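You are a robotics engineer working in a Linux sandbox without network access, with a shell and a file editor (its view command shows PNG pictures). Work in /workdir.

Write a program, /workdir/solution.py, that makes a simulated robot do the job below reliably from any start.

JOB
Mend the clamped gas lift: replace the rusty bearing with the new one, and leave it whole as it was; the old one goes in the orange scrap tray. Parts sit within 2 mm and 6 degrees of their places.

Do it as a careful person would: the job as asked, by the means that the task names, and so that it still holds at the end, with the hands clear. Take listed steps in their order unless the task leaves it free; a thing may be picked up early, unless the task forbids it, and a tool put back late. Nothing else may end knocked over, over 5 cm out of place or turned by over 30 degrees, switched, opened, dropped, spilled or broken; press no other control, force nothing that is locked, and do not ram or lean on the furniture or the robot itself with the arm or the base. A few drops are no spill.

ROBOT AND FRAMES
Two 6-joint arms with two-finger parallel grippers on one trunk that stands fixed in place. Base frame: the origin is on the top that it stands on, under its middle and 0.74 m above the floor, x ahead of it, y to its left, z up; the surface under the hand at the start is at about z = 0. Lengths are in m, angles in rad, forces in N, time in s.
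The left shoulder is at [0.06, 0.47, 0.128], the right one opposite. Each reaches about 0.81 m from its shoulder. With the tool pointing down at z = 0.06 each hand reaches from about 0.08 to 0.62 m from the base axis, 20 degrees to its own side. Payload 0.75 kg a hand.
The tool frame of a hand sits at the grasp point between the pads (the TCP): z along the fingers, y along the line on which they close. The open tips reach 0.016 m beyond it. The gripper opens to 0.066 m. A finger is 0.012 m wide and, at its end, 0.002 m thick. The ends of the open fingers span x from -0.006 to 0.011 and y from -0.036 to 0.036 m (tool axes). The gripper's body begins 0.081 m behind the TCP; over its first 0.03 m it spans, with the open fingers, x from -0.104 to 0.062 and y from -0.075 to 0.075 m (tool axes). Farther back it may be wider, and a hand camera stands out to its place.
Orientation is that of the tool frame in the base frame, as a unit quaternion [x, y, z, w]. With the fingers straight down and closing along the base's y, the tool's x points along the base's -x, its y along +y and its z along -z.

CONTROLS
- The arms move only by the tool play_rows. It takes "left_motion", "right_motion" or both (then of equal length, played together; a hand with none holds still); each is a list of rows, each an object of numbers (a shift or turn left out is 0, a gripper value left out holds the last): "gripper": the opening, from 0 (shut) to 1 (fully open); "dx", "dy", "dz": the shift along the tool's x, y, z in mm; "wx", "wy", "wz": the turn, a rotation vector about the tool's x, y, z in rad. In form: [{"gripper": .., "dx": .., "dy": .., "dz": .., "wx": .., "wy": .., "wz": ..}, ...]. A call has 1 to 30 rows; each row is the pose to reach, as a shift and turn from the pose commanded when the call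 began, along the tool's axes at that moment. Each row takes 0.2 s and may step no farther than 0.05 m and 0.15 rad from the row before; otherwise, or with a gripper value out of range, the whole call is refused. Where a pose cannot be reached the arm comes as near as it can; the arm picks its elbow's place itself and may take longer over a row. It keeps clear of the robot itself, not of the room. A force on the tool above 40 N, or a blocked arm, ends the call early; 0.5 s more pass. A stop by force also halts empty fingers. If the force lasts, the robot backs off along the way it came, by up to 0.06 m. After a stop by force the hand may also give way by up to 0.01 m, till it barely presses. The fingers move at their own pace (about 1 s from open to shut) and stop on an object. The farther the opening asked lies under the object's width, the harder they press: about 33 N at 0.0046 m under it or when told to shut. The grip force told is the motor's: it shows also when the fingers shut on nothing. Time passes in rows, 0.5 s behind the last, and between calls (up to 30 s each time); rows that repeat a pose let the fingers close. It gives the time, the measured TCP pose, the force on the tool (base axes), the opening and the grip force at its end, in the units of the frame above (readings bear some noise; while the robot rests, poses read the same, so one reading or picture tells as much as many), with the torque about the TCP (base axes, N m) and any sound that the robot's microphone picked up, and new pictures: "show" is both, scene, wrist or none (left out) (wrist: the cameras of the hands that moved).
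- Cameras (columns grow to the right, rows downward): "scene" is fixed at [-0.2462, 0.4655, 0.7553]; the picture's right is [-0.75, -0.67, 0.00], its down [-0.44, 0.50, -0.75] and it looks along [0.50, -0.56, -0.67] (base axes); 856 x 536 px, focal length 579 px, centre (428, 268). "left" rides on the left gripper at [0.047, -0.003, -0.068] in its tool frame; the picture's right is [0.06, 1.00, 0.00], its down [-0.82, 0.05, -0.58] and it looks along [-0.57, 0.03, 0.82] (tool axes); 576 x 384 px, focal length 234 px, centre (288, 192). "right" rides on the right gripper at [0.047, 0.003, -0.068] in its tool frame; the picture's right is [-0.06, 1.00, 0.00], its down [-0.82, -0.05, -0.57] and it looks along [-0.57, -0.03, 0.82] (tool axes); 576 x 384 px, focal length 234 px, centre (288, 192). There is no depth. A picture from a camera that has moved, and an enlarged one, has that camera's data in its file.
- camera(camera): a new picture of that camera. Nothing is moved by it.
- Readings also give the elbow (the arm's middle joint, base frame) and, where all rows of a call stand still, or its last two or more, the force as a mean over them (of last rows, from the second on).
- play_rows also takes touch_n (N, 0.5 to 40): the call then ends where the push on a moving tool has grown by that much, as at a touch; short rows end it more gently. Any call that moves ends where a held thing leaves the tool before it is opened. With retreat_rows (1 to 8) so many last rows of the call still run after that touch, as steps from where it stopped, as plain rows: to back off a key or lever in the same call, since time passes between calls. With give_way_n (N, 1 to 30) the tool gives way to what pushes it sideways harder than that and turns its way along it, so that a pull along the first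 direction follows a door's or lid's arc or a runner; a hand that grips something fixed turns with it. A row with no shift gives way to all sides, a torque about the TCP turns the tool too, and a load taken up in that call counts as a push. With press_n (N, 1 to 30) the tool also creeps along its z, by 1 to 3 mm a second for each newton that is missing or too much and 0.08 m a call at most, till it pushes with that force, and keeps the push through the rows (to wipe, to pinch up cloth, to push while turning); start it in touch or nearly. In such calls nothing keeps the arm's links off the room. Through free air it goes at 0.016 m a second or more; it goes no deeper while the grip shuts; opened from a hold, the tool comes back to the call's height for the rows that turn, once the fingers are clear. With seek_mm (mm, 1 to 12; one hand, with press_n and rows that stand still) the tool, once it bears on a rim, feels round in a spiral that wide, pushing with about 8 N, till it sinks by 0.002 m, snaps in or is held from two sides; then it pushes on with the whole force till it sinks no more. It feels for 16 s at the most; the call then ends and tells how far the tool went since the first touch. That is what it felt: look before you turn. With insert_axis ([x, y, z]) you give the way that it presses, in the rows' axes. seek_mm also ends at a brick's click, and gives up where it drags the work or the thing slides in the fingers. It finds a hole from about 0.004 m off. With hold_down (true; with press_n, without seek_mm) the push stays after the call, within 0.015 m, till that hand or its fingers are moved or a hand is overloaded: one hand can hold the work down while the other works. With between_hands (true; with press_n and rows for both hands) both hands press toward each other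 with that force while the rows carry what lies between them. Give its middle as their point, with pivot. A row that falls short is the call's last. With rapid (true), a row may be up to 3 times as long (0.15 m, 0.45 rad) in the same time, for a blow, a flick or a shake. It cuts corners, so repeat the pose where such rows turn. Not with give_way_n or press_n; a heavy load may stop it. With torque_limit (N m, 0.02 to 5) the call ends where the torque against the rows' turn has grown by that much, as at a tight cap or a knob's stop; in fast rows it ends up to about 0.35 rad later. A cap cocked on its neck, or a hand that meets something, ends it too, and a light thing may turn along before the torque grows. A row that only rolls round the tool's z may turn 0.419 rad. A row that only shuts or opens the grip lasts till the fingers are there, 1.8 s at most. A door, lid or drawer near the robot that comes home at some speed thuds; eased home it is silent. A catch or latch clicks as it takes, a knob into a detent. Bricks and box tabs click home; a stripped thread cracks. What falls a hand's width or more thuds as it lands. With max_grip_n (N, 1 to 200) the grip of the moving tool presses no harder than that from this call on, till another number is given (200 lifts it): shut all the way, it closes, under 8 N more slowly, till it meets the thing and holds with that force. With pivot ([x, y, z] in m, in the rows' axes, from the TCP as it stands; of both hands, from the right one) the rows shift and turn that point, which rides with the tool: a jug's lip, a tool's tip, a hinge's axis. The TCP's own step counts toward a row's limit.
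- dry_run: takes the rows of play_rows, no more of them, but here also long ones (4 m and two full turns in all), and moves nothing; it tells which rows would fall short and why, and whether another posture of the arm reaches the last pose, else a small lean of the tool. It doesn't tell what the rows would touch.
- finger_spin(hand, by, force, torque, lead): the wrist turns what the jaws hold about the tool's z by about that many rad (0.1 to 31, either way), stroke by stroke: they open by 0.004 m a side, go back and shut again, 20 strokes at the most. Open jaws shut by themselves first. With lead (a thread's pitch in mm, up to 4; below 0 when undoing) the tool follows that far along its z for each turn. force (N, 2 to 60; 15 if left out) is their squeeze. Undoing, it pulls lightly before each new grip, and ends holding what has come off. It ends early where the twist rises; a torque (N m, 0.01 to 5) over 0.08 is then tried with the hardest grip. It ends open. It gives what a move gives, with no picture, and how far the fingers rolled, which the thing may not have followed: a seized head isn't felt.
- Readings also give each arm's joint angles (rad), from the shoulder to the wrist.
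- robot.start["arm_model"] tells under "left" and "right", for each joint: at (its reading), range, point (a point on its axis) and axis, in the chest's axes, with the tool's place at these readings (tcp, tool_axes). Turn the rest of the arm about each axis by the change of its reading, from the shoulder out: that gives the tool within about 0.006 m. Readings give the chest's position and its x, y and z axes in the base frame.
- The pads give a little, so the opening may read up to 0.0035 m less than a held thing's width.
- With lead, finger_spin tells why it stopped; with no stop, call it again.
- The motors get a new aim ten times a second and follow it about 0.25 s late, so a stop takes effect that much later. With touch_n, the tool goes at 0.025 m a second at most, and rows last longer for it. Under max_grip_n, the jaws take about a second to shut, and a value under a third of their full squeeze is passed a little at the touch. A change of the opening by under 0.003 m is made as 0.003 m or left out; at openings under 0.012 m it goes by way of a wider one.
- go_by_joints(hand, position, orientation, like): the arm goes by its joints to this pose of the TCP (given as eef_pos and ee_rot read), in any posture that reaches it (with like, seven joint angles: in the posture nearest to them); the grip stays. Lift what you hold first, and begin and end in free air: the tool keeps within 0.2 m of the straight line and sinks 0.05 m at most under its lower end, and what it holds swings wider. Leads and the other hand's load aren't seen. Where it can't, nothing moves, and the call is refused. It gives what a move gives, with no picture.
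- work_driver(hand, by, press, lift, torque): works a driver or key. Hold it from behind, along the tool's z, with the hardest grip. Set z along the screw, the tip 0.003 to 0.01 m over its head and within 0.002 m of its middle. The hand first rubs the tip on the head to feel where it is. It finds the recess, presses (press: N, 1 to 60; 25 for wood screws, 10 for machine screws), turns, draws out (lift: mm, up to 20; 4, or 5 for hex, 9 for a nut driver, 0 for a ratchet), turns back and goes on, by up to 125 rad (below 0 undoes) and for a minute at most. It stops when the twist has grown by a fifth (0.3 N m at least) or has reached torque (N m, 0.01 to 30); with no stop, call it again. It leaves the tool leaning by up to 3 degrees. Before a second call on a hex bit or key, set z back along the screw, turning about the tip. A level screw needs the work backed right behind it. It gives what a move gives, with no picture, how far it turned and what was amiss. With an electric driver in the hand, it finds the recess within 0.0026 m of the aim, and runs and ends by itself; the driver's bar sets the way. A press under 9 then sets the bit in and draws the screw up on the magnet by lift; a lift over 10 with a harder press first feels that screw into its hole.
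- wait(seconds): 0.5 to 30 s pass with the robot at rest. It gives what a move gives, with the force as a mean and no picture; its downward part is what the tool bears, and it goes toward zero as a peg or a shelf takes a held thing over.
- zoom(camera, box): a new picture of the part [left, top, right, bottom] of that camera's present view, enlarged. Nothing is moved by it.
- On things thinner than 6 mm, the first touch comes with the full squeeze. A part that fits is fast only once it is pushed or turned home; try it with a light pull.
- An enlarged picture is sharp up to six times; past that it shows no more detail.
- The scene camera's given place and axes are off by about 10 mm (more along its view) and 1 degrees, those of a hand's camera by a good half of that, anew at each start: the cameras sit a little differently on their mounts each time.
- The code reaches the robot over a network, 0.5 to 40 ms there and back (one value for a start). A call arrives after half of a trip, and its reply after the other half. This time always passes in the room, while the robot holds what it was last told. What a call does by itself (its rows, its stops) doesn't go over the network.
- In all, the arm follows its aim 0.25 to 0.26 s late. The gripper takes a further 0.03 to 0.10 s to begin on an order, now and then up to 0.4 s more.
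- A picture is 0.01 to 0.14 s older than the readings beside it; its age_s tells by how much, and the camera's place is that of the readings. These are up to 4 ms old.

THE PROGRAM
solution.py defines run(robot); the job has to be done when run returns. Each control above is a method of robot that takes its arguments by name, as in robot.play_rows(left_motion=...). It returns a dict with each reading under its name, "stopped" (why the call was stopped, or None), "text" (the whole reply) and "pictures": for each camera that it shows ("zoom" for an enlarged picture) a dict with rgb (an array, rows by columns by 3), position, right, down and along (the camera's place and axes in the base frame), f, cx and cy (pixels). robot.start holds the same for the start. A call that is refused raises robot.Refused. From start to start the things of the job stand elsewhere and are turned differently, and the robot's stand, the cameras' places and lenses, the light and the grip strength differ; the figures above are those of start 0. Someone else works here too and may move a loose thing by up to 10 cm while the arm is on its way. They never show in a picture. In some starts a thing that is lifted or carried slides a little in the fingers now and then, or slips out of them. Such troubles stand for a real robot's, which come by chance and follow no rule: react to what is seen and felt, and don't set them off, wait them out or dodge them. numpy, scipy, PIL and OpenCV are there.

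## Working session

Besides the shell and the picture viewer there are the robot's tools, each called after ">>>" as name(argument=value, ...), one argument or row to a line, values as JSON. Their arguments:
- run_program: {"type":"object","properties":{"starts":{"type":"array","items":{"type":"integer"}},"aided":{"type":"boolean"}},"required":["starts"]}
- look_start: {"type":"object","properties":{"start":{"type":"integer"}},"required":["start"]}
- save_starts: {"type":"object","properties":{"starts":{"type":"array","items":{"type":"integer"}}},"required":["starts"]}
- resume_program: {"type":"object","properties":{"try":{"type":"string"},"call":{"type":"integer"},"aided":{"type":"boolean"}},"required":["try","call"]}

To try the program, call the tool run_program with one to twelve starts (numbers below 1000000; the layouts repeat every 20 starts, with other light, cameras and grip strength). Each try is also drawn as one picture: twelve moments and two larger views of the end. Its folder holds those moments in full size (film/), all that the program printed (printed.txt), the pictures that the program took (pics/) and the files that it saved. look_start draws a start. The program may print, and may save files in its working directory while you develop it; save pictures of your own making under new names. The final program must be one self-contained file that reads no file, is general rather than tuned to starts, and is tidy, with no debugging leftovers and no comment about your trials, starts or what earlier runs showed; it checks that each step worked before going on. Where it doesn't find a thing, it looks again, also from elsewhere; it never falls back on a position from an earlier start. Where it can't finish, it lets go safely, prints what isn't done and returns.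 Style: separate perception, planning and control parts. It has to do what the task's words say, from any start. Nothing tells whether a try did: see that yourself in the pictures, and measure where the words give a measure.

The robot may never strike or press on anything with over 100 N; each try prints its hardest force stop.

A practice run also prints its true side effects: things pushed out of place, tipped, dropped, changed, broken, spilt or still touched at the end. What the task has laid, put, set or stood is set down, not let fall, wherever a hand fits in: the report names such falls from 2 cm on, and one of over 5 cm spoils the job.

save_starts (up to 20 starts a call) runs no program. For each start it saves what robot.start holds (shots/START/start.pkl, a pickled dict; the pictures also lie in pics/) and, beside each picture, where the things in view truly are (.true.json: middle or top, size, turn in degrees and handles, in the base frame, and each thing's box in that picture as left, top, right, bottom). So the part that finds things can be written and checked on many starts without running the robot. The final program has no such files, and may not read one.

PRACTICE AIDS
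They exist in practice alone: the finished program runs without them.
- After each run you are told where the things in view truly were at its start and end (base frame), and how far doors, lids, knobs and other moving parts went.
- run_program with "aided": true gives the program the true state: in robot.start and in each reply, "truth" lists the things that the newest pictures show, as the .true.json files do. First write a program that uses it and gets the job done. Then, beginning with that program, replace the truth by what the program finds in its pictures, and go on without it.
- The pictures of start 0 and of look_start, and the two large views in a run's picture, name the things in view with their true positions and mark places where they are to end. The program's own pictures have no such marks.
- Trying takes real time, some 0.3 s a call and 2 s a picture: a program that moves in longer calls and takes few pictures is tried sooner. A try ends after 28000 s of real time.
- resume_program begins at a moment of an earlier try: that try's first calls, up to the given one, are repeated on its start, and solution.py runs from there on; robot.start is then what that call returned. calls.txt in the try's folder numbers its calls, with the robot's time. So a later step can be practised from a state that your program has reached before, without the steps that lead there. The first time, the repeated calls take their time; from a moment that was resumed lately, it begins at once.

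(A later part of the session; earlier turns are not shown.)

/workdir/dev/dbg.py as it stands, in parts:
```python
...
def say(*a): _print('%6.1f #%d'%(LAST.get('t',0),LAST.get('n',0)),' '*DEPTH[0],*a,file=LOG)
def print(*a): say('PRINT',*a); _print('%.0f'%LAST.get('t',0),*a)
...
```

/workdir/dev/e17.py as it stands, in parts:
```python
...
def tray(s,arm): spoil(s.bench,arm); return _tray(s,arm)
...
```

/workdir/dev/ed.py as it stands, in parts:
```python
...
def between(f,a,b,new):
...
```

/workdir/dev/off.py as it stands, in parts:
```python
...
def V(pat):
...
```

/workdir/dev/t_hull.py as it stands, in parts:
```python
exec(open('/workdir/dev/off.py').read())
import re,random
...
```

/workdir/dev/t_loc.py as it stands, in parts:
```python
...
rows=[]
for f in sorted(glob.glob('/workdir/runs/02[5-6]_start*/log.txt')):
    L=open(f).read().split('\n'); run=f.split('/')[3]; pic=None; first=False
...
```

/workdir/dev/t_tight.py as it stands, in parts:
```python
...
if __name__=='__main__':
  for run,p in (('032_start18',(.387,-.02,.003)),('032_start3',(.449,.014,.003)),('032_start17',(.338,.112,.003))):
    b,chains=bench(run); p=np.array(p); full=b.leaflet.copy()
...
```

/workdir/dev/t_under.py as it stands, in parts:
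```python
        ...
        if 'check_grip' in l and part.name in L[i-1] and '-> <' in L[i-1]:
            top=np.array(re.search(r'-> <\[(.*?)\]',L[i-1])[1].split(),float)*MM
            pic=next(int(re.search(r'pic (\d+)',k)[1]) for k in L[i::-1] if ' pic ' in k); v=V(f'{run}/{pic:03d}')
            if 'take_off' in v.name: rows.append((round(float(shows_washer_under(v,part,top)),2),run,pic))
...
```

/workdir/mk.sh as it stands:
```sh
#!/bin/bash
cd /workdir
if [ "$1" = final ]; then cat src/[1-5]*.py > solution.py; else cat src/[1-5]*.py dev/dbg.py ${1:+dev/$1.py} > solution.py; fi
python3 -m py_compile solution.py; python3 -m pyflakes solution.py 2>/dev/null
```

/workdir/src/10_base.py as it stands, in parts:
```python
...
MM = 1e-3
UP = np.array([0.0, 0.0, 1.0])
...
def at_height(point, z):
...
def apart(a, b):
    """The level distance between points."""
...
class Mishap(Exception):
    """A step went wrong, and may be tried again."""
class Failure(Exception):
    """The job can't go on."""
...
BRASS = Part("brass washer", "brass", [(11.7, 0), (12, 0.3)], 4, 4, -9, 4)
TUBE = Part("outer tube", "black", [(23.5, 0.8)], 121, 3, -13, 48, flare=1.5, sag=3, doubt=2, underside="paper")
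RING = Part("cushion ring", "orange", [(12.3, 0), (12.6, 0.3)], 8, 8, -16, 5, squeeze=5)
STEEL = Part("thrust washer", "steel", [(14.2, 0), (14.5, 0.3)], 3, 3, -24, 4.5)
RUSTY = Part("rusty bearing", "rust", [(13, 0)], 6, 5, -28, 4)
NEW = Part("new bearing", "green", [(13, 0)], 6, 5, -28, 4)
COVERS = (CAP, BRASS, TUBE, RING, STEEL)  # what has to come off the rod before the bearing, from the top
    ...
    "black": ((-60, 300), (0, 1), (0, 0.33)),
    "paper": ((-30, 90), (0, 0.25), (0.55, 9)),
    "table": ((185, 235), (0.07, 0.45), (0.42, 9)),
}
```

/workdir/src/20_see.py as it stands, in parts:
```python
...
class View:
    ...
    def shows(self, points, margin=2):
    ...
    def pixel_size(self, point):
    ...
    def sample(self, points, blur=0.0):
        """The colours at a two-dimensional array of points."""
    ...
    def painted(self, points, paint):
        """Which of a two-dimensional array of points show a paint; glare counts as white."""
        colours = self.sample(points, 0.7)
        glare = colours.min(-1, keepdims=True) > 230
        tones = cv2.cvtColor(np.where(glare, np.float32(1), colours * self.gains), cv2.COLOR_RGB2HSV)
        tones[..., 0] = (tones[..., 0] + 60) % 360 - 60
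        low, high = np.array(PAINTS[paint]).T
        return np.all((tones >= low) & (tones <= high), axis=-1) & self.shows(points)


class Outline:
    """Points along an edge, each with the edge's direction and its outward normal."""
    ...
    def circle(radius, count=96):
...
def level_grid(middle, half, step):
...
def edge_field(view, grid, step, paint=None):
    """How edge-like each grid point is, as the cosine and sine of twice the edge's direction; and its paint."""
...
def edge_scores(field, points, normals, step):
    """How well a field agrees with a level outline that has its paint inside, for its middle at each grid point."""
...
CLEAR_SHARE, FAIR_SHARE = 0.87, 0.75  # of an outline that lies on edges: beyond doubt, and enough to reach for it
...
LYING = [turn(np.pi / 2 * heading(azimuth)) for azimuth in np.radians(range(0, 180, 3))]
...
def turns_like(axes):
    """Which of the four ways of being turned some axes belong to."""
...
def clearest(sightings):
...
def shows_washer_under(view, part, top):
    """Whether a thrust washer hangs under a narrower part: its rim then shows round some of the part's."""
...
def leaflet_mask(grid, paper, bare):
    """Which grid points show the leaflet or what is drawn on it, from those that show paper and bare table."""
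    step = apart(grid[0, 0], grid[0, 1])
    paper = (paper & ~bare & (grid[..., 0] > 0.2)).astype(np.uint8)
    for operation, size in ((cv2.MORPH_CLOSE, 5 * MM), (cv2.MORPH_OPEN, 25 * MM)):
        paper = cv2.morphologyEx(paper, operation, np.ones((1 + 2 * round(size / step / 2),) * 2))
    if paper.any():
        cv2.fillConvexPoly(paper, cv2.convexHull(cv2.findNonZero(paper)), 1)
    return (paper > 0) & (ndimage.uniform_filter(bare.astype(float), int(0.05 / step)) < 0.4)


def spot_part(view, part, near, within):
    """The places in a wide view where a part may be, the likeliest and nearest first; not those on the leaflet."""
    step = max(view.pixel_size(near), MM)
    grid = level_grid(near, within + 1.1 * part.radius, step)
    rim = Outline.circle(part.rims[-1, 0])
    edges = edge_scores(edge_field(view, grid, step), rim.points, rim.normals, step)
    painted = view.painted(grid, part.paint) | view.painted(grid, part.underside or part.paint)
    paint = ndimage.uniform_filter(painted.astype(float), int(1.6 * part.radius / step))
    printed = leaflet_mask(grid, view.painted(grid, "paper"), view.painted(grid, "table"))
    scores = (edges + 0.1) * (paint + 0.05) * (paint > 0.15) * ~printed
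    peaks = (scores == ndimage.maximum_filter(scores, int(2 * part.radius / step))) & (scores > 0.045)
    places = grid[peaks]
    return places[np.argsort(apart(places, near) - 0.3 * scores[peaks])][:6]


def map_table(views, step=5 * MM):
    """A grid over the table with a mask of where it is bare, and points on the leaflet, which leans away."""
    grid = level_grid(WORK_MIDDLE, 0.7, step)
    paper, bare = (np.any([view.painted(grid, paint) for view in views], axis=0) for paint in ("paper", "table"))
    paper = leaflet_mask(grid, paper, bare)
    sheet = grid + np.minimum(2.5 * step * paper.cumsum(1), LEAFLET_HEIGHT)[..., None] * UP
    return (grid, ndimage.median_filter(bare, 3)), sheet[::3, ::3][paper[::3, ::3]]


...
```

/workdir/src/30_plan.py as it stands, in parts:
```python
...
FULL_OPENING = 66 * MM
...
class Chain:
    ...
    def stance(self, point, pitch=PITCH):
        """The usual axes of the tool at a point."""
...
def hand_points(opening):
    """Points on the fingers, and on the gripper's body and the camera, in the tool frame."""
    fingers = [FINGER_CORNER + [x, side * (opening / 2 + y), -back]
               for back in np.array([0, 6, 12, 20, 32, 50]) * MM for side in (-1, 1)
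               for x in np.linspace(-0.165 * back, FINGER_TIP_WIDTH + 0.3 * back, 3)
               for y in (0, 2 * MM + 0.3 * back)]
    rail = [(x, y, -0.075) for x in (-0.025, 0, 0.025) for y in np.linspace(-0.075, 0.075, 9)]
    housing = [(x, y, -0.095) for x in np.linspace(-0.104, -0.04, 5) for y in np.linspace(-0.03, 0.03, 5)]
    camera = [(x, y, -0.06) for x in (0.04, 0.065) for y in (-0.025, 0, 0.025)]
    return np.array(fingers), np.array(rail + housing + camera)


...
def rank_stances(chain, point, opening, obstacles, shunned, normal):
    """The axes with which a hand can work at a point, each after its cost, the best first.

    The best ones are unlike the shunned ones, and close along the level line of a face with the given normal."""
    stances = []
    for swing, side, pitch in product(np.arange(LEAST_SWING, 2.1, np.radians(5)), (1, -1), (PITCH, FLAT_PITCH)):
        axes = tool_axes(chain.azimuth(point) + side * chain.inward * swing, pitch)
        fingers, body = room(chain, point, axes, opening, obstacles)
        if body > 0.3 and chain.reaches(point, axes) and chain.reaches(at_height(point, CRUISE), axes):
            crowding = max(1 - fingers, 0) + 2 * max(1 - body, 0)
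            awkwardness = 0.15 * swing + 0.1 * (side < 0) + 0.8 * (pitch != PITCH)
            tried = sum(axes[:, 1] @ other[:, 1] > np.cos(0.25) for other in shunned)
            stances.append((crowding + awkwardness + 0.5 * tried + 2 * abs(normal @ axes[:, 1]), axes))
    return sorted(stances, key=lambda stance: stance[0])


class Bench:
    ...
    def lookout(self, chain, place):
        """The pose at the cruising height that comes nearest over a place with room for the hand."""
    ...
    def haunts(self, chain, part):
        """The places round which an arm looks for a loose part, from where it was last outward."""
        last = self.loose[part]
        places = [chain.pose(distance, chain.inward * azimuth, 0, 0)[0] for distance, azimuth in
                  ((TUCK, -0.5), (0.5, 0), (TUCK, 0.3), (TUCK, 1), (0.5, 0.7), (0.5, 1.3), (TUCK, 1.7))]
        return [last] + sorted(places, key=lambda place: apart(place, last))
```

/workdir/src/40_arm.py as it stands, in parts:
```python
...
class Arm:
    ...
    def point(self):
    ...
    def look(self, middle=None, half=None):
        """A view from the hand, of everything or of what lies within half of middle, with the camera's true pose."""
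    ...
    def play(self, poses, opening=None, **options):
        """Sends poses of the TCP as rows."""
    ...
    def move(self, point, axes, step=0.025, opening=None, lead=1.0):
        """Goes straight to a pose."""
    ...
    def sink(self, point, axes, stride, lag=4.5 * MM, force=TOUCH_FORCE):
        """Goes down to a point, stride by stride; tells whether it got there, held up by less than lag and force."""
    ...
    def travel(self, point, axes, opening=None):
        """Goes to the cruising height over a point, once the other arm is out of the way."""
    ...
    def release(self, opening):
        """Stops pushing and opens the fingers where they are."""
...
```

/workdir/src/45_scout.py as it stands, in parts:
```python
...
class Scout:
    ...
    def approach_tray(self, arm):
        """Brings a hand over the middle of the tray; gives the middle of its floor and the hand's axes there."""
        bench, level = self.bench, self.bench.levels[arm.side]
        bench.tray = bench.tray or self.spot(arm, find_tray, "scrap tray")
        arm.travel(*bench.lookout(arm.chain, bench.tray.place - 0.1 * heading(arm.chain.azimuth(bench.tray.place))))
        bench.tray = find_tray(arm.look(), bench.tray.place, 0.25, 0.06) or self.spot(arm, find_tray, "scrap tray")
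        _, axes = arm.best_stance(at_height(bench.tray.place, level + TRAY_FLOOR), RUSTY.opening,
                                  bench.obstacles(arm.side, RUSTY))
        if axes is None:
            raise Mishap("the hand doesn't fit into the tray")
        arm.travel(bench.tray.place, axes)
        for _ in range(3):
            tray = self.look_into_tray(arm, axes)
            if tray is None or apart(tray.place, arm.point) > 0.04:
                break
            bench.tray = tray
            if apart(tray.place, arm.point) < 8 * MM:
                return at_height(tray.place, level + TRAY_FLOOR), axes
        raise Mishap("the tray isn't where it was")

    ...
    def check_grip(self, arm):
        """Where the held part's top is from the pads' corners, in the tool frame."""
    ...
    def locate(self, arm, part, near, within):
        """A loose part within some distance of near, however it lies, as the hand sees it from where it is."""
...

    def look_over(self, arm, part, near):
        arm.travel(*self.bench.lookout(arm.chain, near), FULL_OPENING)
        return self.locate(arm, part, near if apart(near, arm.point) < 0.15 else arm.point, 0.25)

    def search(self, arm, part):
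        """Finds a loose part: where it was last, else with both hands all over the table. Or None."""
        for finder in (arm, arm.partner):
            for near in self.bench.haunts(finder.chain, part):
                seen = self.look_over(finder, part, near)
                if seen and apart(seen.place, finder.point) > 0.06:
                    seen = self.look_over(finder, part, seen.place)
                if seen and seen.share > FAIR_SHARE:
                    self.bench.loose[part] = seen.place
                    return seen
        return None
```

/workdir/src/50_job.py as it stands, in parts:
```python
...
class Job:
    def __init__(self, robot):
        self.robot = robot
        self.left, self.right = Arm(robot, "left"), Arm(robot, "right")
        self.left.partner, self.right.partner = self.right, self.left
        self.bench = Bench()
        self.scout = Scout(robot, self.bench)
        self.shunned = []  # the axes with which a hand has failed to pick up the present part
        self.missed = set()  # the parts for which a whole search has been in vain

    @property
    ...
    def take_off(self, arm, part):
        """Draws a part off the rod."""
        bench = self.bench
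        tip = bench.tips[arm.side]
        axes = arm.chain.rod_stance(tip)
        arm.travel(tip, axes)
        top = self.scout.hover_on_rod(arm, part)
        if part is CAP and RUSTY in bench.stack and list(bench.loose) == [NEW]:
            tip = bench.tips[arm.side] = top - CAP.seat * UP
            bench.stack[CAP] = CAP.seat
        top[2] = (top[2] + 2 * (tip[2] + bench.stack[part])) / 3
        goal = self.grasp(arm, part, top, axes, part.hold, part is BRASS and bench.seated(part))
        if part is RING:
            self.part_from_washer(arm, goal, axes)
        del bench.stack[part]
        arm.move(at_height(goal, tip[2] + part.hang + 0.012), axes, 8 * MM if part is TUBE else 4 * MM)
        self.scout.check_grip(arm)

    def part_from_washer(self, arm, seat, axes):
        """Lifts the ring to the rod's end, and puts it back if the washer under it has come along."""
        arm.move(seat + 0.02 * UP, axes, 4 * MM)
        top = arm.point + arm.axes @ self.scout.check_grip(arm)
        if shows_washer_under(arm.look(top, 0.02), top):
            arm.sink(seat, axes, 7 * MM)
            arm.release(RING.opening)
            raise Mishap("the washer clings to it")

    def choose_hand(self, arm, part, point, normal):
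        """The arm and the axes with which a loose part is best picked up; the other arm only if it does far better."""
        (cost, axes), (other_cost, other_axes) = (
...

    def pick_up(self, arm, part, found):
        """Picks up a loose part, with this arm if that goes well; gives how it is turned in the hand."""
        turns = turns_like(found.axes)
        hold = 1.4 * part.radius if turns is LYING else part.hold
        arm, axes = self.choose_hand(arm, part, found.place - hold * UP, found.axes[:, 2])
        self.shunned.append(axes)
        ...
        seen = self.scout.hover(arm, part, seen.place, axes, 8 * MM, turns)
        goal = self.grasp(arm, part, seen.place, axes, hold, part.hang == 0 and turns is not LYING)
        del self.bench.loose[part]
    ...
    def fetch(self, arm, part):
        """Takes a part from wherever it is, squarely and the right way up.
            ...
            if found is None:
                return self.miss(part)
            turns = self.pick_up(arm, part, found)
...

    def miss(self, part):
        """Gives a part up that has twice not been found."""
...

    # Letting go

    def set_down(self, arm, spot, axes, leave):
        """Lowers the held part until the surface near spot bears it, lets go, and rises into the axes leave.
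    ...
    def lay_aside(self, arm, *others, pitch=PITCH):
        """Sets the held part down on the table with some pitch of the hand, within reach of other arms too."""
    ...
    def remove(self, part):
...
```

View /workdir/m.png

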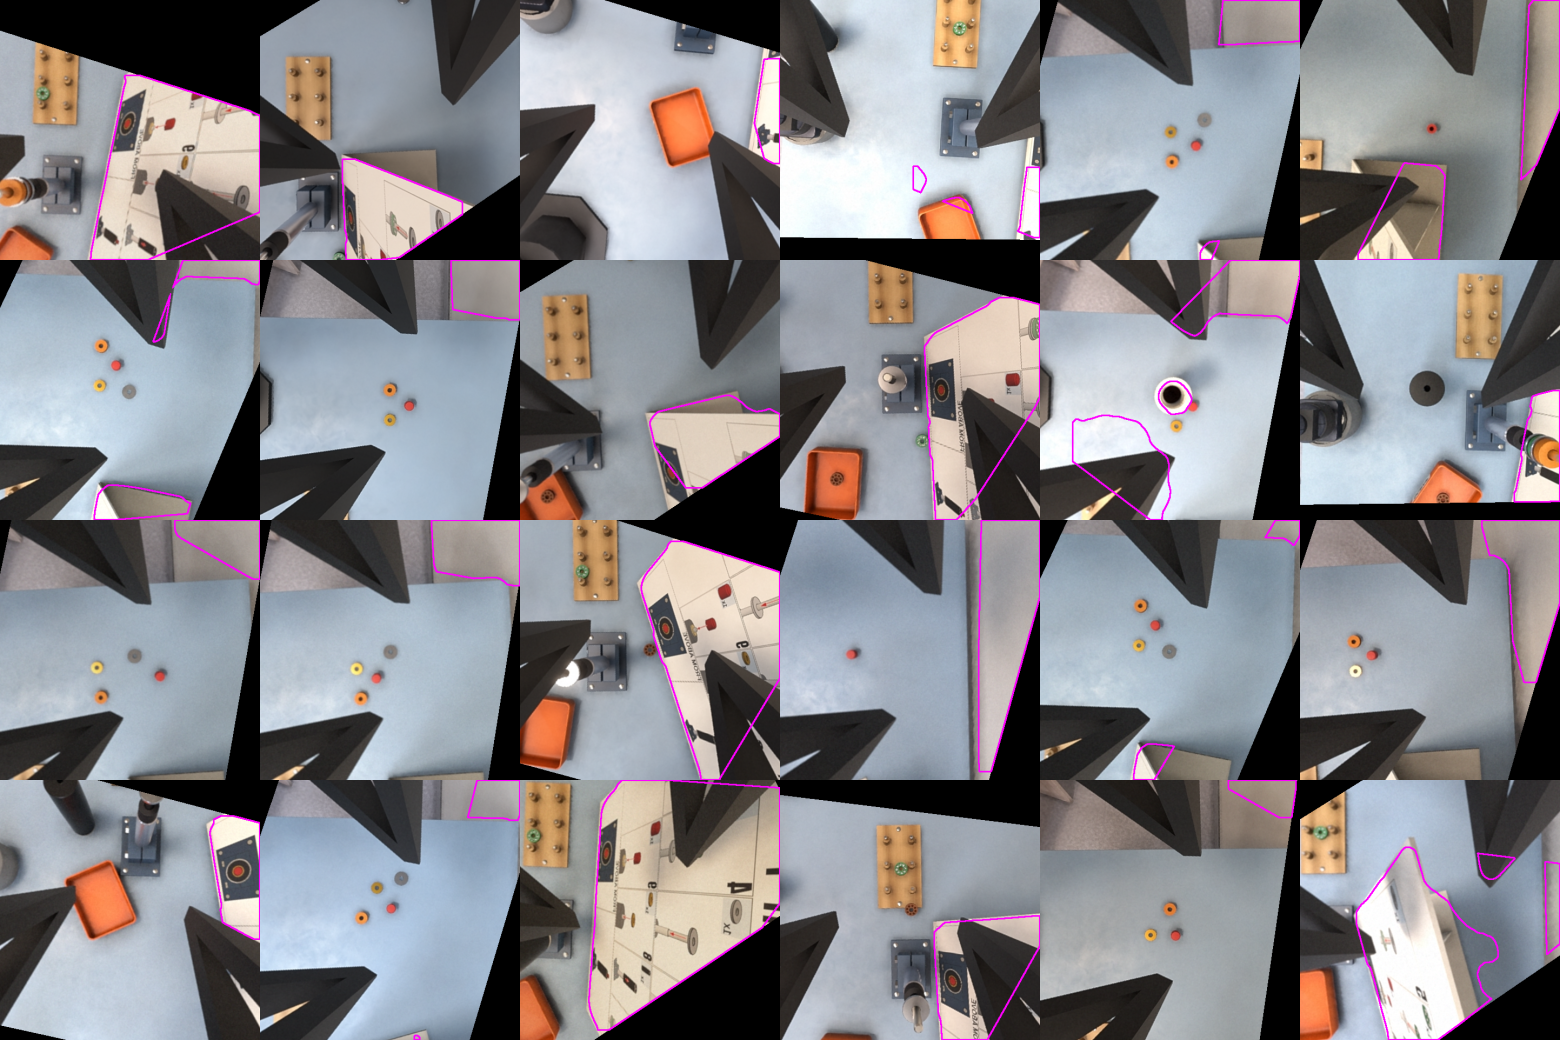

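```bash
cd /workdir; python3 - <<'E'
import sys; sys.path.insert(0,'/workdir/dev'); from ed import *
sub(S,'''show a paint; glare counts as white."""''','''show a paint; glare counts as a white of value 2."""''')
sub(S,'np.float32(1), colours','np.float32(2), colours')
sub(B,'''    "paper": ((-30, 90), (0, 0.25), (0.55, 9)),
''','''    "white": ((-30, 90), (0, 0.25), (0.55, 9)),
    "paper": ((-30, 90), (0, 0.25), (0.55, 1.9)),
''')
sub(B,'underside="paper"','underside="white"')
sub(P,'''    rail = [(x, y, -0.075) for x in (-0.025, 0, 0.025) for y in np.linspace(-0.075, 0.075, 9)]
''','''    rail = [(x * (0.033 - 0.2 * abs(y)), y, -0.075) for x in (-1, 0, 1) for y in np.linspace(-0.075, 0.075, 9)]
''')
sub(P,'for y in (-0.025, 0, 0.025)]\n    return np.array(fingers)','for y in (-0.012, 0.012)]\n    return np.array(fingers)')
sub(P,'''        if body > 0.3 and chain''','''        if body > -0.25 and chain''')
sub(P,'''+ 2 * max(1 - body, 0)
''','''+ 2 * max(1 - body, 0) + 6 * max(0.3 - body, 0)
''')
sub(P,'''        last = self.loose[part]
''','''        last = self.loose.get(part, self.tips[chain.side])
''')
sub(S,'2.5 * step * paper','2.2 * step * paper')
sub(C,'apart(tray.place, arm.point) < 8 * MM','apart(tray.place, arm.point) < 0.015')
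between(C,'    def look_over(','    def search(','''    def look_over(self, arm, part, near):
        """Looks for a loose part from over a place; then again with shut fingers, which hide other spots."""
        arm.travel(*self.bench.lookout(arm.chain, near), FULL_OPENING)
        near = near if apart(near, arm.point) < 0.15 else arm.point
        seen = self.locate(arm, part, near, 0.25)
        if seen and seen.share > FAIR_SHARE:
            return seen
        arm.play([arm.commanded] * 5, 0.015)
        return clearest([seen, self.locate(arm, part, near, 0.25)])

''')
sub(J,'''        self.missed = set()  # the parts for which a whole search has been in vain
''','''        self.missed = []  # the parts for which a whole search has been in vain, once for each search
''')
sub(J,'''        if part is RING:
            self.part_from_washer''','''        if part in (RING, RUSTY):
            self.part_from_washer''')
between(J,'    def part_from_washer','    def choose_hand','''    def part_from_washer(self, arm, seat, axes):
        """Lifts the held part to the rod's end, and puts it back if the washer under it has come along."""
        part = arm.load
        arm.move(seat + (4 * MM - part.seat) * UP, axes, 4 * MM)
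        top = arm.point + arm.axes @ self.scout.check_grip(arm)
        if shows_washer_under(arm.look(top, 0.02), part, top):
            arm.sink(seat, axes, 7 * MM)
            arm.release(part.opening)
            raise Mishap("the washer clings to it")

''')
sub(J,'''    def pick_up(self, arm, part, found):
        """Picks up a loose part, with this arm if that goes well; gives how it is turned in the hand."""
        turns = turns_like(found.axes)
        hold = 1.4 * part.radius if turns is LYING else part.hold
''','''    def pick_up(self, arm, part, found, skim=False):
        """Picks up a loose part, with this arm if that goes well; gives how it is turned in the hand.

        With skim, the pads keep clear of what it lies on."""
        turns = turns_like(found.axes)
        hold = 1.4 * part.radius if turns is LYING else min(part.hold, part.height) if skim else part.hold
''')
sub(J,'part.hang == 0 and turns is not LYING)','part.hang == 0 and not (skim or turns is LYING))')
sub(J,'return self.miss(part)','return self.miss(arm, part)')
between(J,'    def miss(self, part):','    # Letting go','''    def miss(self, arm, part):
        """After a search in vain, moves the part that came off just before: the missing one may lie under it."""
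        bench = self.bench
        self.missed.append(part)
        if self.missed.count(part) == 3:
            raise Failure(f"the {part.name} can't be found")
        cover = dict(zip(COVERS[1:] + (RUSTY,), COVERS)).get(part)
        found = cover in bench.loose and self.scout.search(self.right, cover)
        if found:
            bench.loose[part] = found.place
            self.pick_up(self.right, cover, found, skim=True)
            self.lay_aside(self.busy)
        bench.loose.pop(part, None)
        raise Mishap("it isn't on the table")

''')
sub(J,'def miss(self, arm, part)','def miss(self, part)'); sub(J,'self.miss(arm, part)','self.miss(part)')
E
cd dev; python3 t_hull.py 1; python3 t_tight.py | grep "give 0 \|tip"; cd ..; python3 - <<'E'
exec(open('/workdir/dev/off.py').read().replace('from v0','sys.path.insert(0,"/workdir/dev")\nfrom v0'))
for run,pics,part,p in (('032_start3',(132,262),STEEL,(.449,.014,.003)),('032_start17',(85,86,88,96,99,101,104),NEW,(.34,.117,.005))):
    for n in pics:
        v=V(f'{run}/{n:03d}'); r=spot_part(v,part,at_height(v.point,p[2]),.25); print(run,n,len(r),(apart(r,np.array(p))*1e3).round())
E
```

```text
032_start18 tip [0.3 0.  0.2] leaflet row [[500.0, -25.0, 12.0], [515.0, -25.0, 50.0], [530.0, -25.0, 88.0], [545.0, -25.0, 125.0], [560.0, -25.0, 162.0]]
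  give 0 left [('6.30 az-91/30', [-0.1, -0.2]), ('6.49 az-86/30', [0.0, -0.2])]
  give 0 right [('4.93 az24/30', [1.9, -0.1]), ('5.72 az79/30', [0.6, -0.2])]
032_start3 tip [0.29 0.   0.21] leaflet row [[470.0, 20.0, 12.0], [485.0, 20.0, 50.0], [500.0, 20.0, 88.0], [515.0, 20.0, 125.0], [530.0, 20.0, 162.0]]
  give 0 left [('2.10 az-30/30', [-0.6, 0.8]), ('2.48 az-25/30', [-0.4, 0.5])]
  give 0 right [('4.24 az26/40', [2.0, 0.1]), ('5.12 az31/40', [1.6, -0.0])]
032_start17 tip [ 0.3  -0.01  0.2 ] leaflet row [[365.0, 110.0, 25.0], [380.0, 110.0, 62.0], [395.0, 110.0, 100.0], [410.0, 110.0, 138.0], [425.0, 110.0, 175.0]]
  give 0 left [('0.20 az-12/30', [1.0, 1.1]), ('0.38 az-7/30', [1.3, 0.9])]
  give 0 right [('2.90 az39/40', [-0.0, 0.6]), ('5.11 az44/40', [-0.2, 0.1])]
032_start3 132 6 [209. 126. 130. 164. 178. 218.]
032_start3 262 6 [  6. 139. 137. 117. 133. 154.]
032_start17 85 1 [7.]
032_start17 86 1 [6.]
032_start17 88 1 [7.]
032_start17 96 1 [9.]
032_start17 99 1 [5.]
032_start17 101 1 [17.]
032_start17 104 1 [4.]
```

View /workdir/m.png

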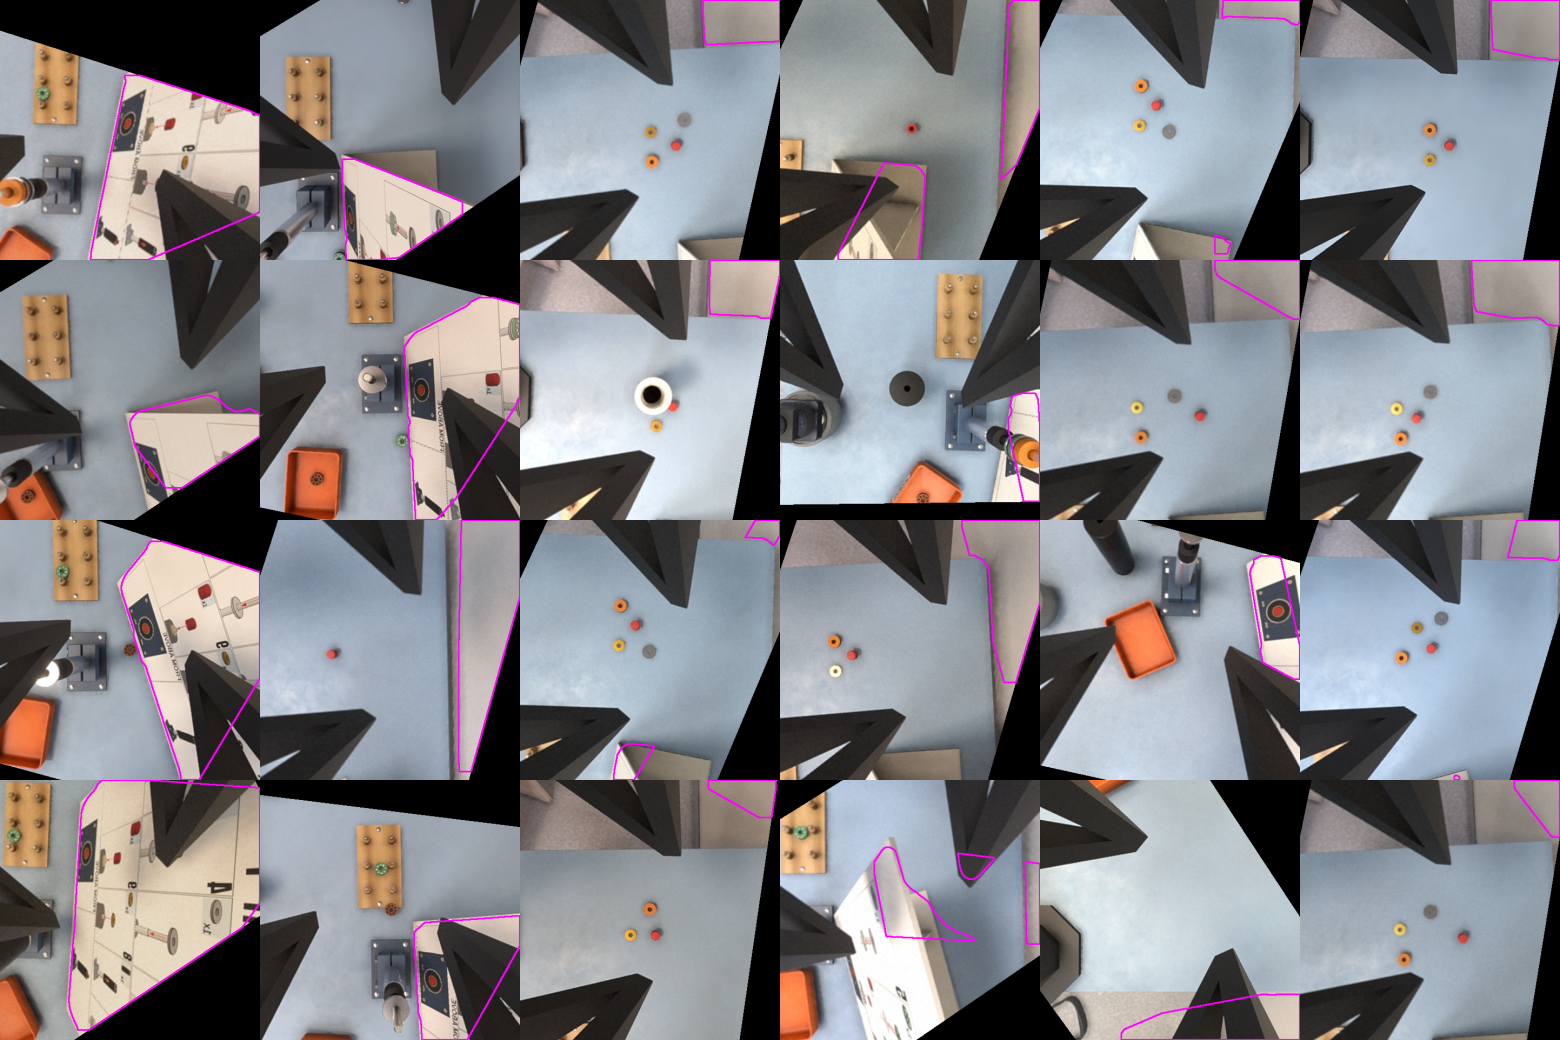

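```bash
cd /workdir; python3 - <<'E'
import sys; sys.path.insert(0,'/workdir/dev'); from ed import *
sub(S,'(cv2.MORPH_OPEN, 25 * MM)):','(cv2.MORPH_OPEN, 25 * MM), (cv2.MORPH_CLOSE, 0.08)):')
sub(S,'''    if paper.any():
        cv2.fillConvexPoly(paper, cv2.convexHull(cv2.findNonZero(paper)), 1)
''','''    for contour in cv2.findContours(paper, cv2.RETR_EXTERNAL, cv2.CHAIN_APPROX_NONE)[0]:
        cv2.fillConvexPoly(paper, cv2.convexHull(contour), 1)
''')
E
cat > dev/t_survey.py <<'E'
exec(open('/workdir/dev/off.py').read())
import pickle,os
tiles=[]
for f in sorted(glob.glob('/workdir/runs/'+sys.argv[1]+'_start*'))[:12]:
    vs=[V(p[len('/workdir/runs/'):-4]) for p in sorted(glob.glob(f+'/0??_.png'))]; vs=[v for v in vs if v.point[2]>.2][:7]
    (g,bare),pts=map_table(vs); im=np.zeros(g.shape,'u1')
    for v in vs: c=v.sample(g); m=v.shows(g)&(c.max(-1)>im.max(-1)); im[m]=c[m]
    im[bare]=(90,140,190); im=cv2.resize(im,None,fx=1.4,fy=1.4)
    for p in pts: cv2.circle(im,tuple(((p-g[0,0])[:2]/5e-3*1.4).astype(int).tolist()),1,(255,int(p[2]/.27*255),0),-1)
    tiles.append(im[:,60:330])
while len(tiles)%6: tiles.append(0*tiles[0])
Image.fromarray(np.vstack([np.hstack(tiles[i:i+6]) for i in range(0,len(tiles),6)])).save('/workdir/m.png')
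E
cd dev; python3 t_survey.py 026
```

```text
(no output)
```

View /workdir/m.png

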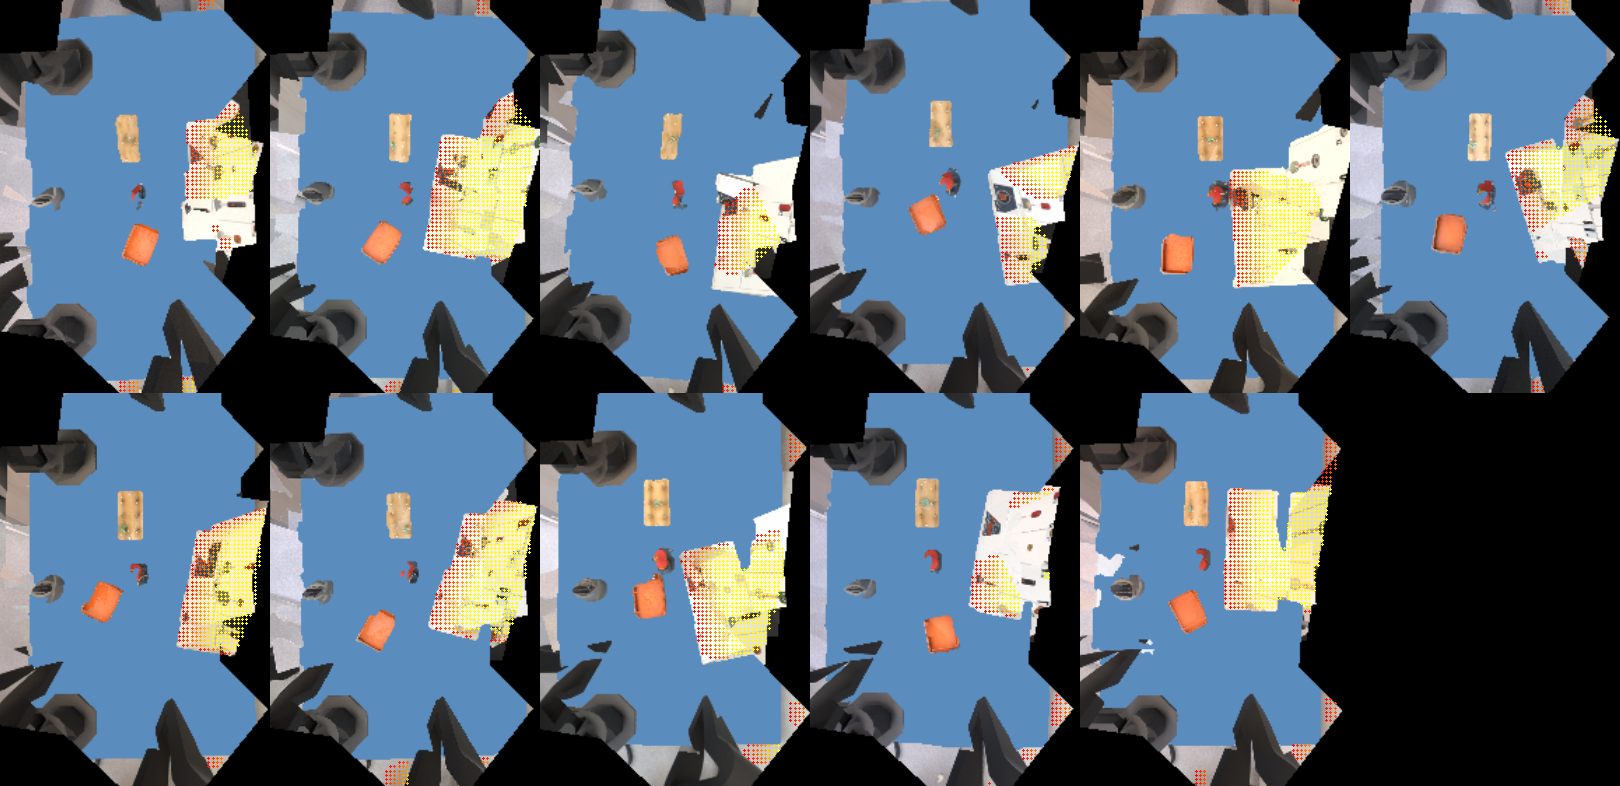

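```bash
cd /workdir; python3 - <<'E'
import sys; sys.path.insert(0,'/workdir/dev'); from ed import *
sub(S,'for paint in ("paper", "table"))','for paint in ("white", "table"))')
E
cd dev; python3 t_survey.py 026
```

```text
(no output)
```

View /workdir/m.png

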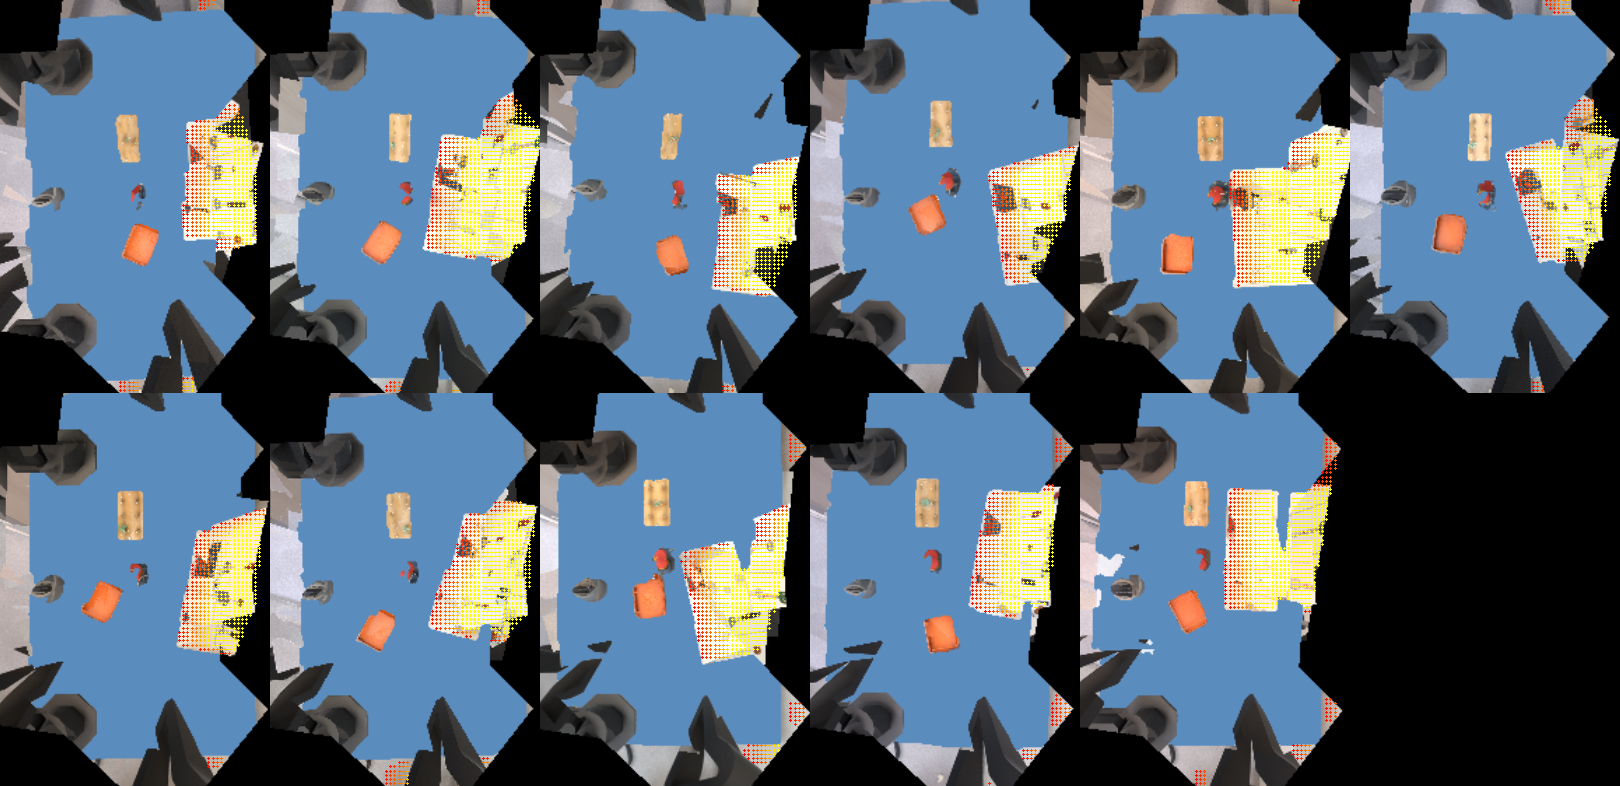

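```bash
cd /workdir/dev; cat > t4.py <<'E'
exec(open('/workdir/dev/off.py').read())
import re
def parts(v,part,near):
    step=max(v.pixel_size(near),MM); g=level_grid(near,.25+1.1*part.radius,step); rim=Outline.circle(part.rims[-1,0])
    e=edge_scores(edge_field(v,g,step),rim.points,rim.normals,step); pr=leaflet_mask(g,v.painted(g,'paper'),v.painted(g,'table'))
    p=ndimage.uniform_filter(v.painted(g,part.paint).astype(float),int(1.6*part.radius/step)); return g,e,p,pr,step
cases=[('032_start3',132,np.array([.449,.014,.003])),('032_start3',262,np.array([.449,.014,.003]))]
for f in sorted(glob.glob('/workdir/runs/02[5-6]_start*/log.txt')):
    L=open(f).read().split('\n'); run=f.split('/')[3]
    for i,l in enumerate(L):
        if re.search(r'LOCATE \w+ thrust washer .* 0.250',l):
            r=next((k for k in L[i+1:i+50] if re.search(' locate +->|LOOK_OVER',k)),'')
            if 'locate' in r: cases.append((run,next(int(re.search(r'pic (\d+)',k)[1]) for k in L[i+1:i+30] if ' pic ' in k),np.array(re.search(r'\[(.*?)\]',r)[1].split(),float)*MM))
for run,n,p in cases:
    v=V(f'{run}/{n:03d}'); g,e,pa,pr,step=parts(v,STEEL,at_height(v.point,.003)); m=apart(g,p)<.014; k=np.unravel_index((e*m).argmax(),e.shape)
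    s=(e+.1)*(pa+.05)*(pa>.15)*~pr; pk=(s==ndimage.maximum_filter(s,int(2*STEEL.radius/step)))&(s>.045)&~m
    print(run,n,'edge %.2f paint %.2f printed %d'%(e[k],pa[k],pr[k]),'| false',pk.sum(),np.sort(e[pk])[::-1][:5])
E
python3 t4.py
```

```text
032_start3 132 edge 0.49 paint 1.00 printed 0 | false 1844 [0.57 0.52 0.52 0.46 0.45]
032_start3 262 edge 0.84 paint 1.00 printed 0 | false 1152 [0.52 0.48 0.47 0.43 0.42]
025_start0 60 edge 0.87 paint 1.00 printed 0 | false 675 [0.6  0.53 0.37 0.31 0.31]
025_start0 65 edge 0.87 paint 1.00 printed 0 | false 957 [0.6  0.45 0.36 0.32 0.31]
025_start0 70 edge 0.88 paint 1.00 printed 0 | false 1041 [0.63 0.56 0.39 0.32 0.31]
025_start0 75 edge 0.87 paint 1.00 printed 0 | false 963 [0.62 0.57 0.35 0.3  0.3 ]
025_start1 59 edge 0.91 paint 1.00 printed 0 | false 2123 [0.66 0.63 0.43 0.33 0.33]
025_start1 64 edge 0.91 paint 1.00 printed 0 | false 1879 [0.67 0.67 0.47 0.33 0.32]
025_start10 43 edge 0.89 paint 1.00 printed 0 | false 1211 [0.83 0.54 0.51 0.45 0.39]
025_start10 45 edge 0.68 paint 1.00 printed 0 | false 1414 [0.75 0.42 0.41 0.4  0.39]
025_start10 50 edge 0.76 paint 0.43 printed 0 | false 1190 [0.66 0.61 0.31 0.31 0.3 ]
025_start10 80 edge 0.61 paint 1.00 printed 0 | false 1351 [0.79 0.66 0.45 0.37 0.35]
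025_start10 83 edge 0.64 paint 0.95 printed 0 | false 1223 [0.85 0.45 0.38 0.34 0.34]
025_start10 88 edge 0.92 paint 1.00 printed 0 | false 1145 [0.69 0.6  0.59 0.34 0.32]
025_start10 93 edge 0.92 paint 1.00 printed 0 | false 1123 [0.72 0.65 0.64 0.32 0.31]
025_start10 98 edge 0.92 paint 1.00 printed 0 | false 1053 [0.72 0.64 0.59 0.32 0.32]
025_start10 119 edge 0.92 paint 1.00 printed 0 | false 992 [0.67 0.66 0.65 0.32 0.32]
025_start11 61 edge 0.93 paint 1.00 printed 0 | false 882 [0.75 0.7  0.66 0.45 0.44]
025_start11 66 edge 0.92 paint 1.00 printed 0 | false 805 [0.71 0.69 0.64 0.52 0.48]
025_start15 61 edge 0.89 paint 1.00 printed 0 | false 1271 [0.66 0.61 0.58 0.42 0.41]
025_start15 66 edge 0.89 paint 1.00 printed 0 | false 1123 [0.7  0.63 0.58 0.35 0.31]
025_start6 66 edge 0.92 paint 1.00 printed 0 | false 934 [0.7  0.6  0.53 0.3  0.3 ]
026_start23 82 edge 0.83 paint 1.00 printed 0 | false 1852 [0.63 0.59 0.58 0.32 0.31]
026_start23 87 edge 0.82 paint 1.00 printed 0 | false 2065 [0.61 0.59 0.51 0.33 0.29]
026_start23 92 edge 0.82 paint 1.00 printed 0 | false 1910 [0.6  0.58 0.54 0.36 0.32]
026_start23 97 edge 0.83 paint 1.00 printed 0 | false 2067 [0.65 0.61 0.56 0.35 0.3 ]
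026_start23 102 edge 0.80 paint 1.00 printed 0 | false 1902 [0.63 0.58 0.53 0.31 0.31]
026_start23 107 edge 0.83 paint 1.00 printed 0 | false 2032 [0.62 0.59 0.52 0.31 0.3 ]
026_start23 112 edge 0.82 paint 1.00 printed 0 | false 2095 [0.61 0.54 0.52 0.33 0.32]
026_start23 117 edge 0.83 paint 1.00 printed 0 | false 2009 [0.61 0.58 0.52 0.31 0.3 ]
026_start23 122 edge 0.84 paint 1.00 printed 0 | false 1942 [0.65 0.58 0.54 0.35 0.32]
026_start23 127 edge 0.83 paint 1.00 printed 0 | false 2149 [0.65 0.59 0.51 0.32 0.3 ]
026_start23 132 edge 0.83 paint 1.00 printed 0 | false 2293 [0.62 0.54 0.53 0.34 0.3 ]
026_start23 137 edge 0.84 paint 1.00 printed 0 | false 2077 [0.63 0.6  0.52 0.31 0.3 ]
026_start23 142 edge 0.82 paint 1.00 printed 0 | false 2108 [0.65 0.59 0.51 0.34 0.29]
026_start23 146 edge 0.81 paint 1.00 printed 0 | false 2142 [0.63 0.5  0.49 0.31 0.31]
026_start23 151 edge 0.83 paint 1.00 printed 0 | false 2061 [0.62 0.58 0.58 0.34 0.3 ]
026_start23 156 edge 0.82 paint 1.00 printed 0 | false 2021 [0.61 0.58 0.56 0.32 0.31]
026_start23 161 edge 0.82 paint 1.00 printed 0 | false 2097 [0.59 0.59 0.55 0.31 0.3 ]
026_start23 166 edge 0.84 paint 1.00 printed 0 | false 2095 [0.65 0.57 0.54 0.34 0.31]
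026_start23 171 edge 0.83 paint 1.00 printed 0 | false 2168 [0.6  0.54 0.52 0.32 0.31]
026_start23 176 edge 0.82 paint 1.00 printed 0 | false 1998 [0.61 0.58 0.56 0.32 0.31]
026_start23 181 edge 0.83 paint 1.00 printed 0 | false 1905 [0.6  0.57 0.5  0.31 0.29]
026_start23 186 edge 0.83 paint 1.00 printed 0 | false 1882 [0.62 0.58 0.55 0.33 0.31]
026_start23 191 edge 0.83 paint 1.00 printed 0 | false 2107 [0.64 0.59 0.52 0.32 0.31]
026_start23 196 edge 0.83 paint 1.00 printed 0 | false 2253 [0.62 0.52 0.52 0.31 0.31]
026_start23 201 edge 0.83 paint 1.00 printed 0 | false 1963 [0.64 0.59 0.48 0.34 0.29]
026_start23 206 edge 0.84 paint 1.00 printed 0 | false 1994 [0.64 0.61 0.6  0.34 0.32]
026_start32 61 edge 0.84 paint 1.00 printed 0 | false 2231 [0.6  0.59 0.56 0.32 0.29]
026_start32 66 edge 0.85 paint 1.00 printed 0 | false 2029 [0.64 0.59 0.45 0.31 0.3 ]
026_start32 71 edge 0.86 paint 1.00 printed 0 | false 1752 [0.62 0.61 0.41 0.31 0.3 ]
026_start32 76 edge 0.83 paint 1.00 printed 0 | false 1979 [0.52 0.51 0.44 0.34 0.31]
026_start33 55 edge 0.82 paint 1.00 printed 0 | false 1056 [0.67 0.61 0.52 0.34 0.33]
026_start33 89 edge 0.90 paint 1.00 printed 0 | false 1260 [0.74 0.68 0.6  0.36 0.34]
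026_start36 78 edge 0.86 paint 1.00 printed 0 | false 2249 [0.67 0.6  0.6  0.31 0.29]
026_start36 83 edge 0.86 paint 1.00 printed 0 | false 1607 [0.65 0.61 0.59 0.32 0.31]
026_start36 88 edge 0.86 paint 1.00 printed 0 | false 2066 [0.58 0.57 0.53 0.34 0.31]
026_start36 93 edge 0.85 paint 1.00 printed 0 | false 1299 [0.64 0.55 0.49 0.31 0.31]
026_start36 98 edge 0.85 paint 1.00 printed 0 | false 2171 [0.58 0.58 0.55 0.33 0.3 ]
026_start36 103 edge 0.86 paint 1.00 printed 0 | false 2234 [0.63 0.62 0.57 0.32 0.32]
026_start37 46 edge 0.90 paint 1.00 printed 0 | false 1473 [0.62 0.58 0.35 0.33 0.32]
026_start37 66 edge 0.89 paint 1.00 printed 0 | false 1275 [0.67 0.46 0.38 0.32 0.32]
026_start37 71 edge 0.89 paint 1.00 printed 0 | false 1217 [0.66 0.52 0.4  0.34 0.3 ]
026_start38 58 edge 0.89 paint 1.00 printed 0 | false 746 [0.65 0.62 0.58 0.32 0.31]
026_start44 61 edge 0.86 paint 1.00 printed 0 | false 1242 [0.63 0.53 0.46 0.45 0.31]
026_start45 59 edge 0.88 paint 1.00 printed 0 | false 1494 [0.62 0.59 0.41 0.33 0.31]
026_start47 46 edge 0.29 paint 1.00 printed 0 | false 1014 [0.71 0.38 0.32 0.31 0.3 ]
026_start48 61 edge 0.89 paint 1.00 printed 0 | false 1478 [0.65 0.64 0.63 0.33 0.32]
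026_start49 61 edge 0.80 paint 1.00 printed 0 | false 1055 [0.66 0.57 0.48 0.35 0.34]
```

```bash
cd /workdir; python3 - <<'E'
import sys; sys.path.insert(0,'/workdir/dev'); from ed import *
sub(S,'''    scores = (edges + 0.1) * (paint + 0.05) * (paint > 0.15) * ~printed
''','''    scores = (edges + 0.1) * (paint + 0.05) * (paint > 0.15) * (edges > 0.36 if part is STEEL else 1) * ~printed
''')
E
cat dev/e17.py > dev/e19.py; cat >> dev/e19.py <<'E'
HIDE=[1]
_scrap=Job.scrap
def scrap(s,part):
    if HIDE and int(s.bench.tips['left'][0]*1e7)%2==0 or HIDE and FORCE:
        HIDE.clear(); a=s.right; s.remove(RUSTY); top=s.bench.loose[RUSTY]; s.fetch(a,STEEL); ax=a.chain.stance(top)
        a.travel(top,ax); a.move(top+.03*UP,ax); del s.bench.loose[RUSTY]; s.bench.stack[RUSTY]=RUSTY.seat
        held=ax@s.scout.check_grip(a); s.set_down(a,top-at_height(held,0),ax,ax); say('HIDDEN')
    _scrap(s,part)
FORCE=True
Job.scrap=scrap
E
./mk.sh e19
```

```text
(no output)
```

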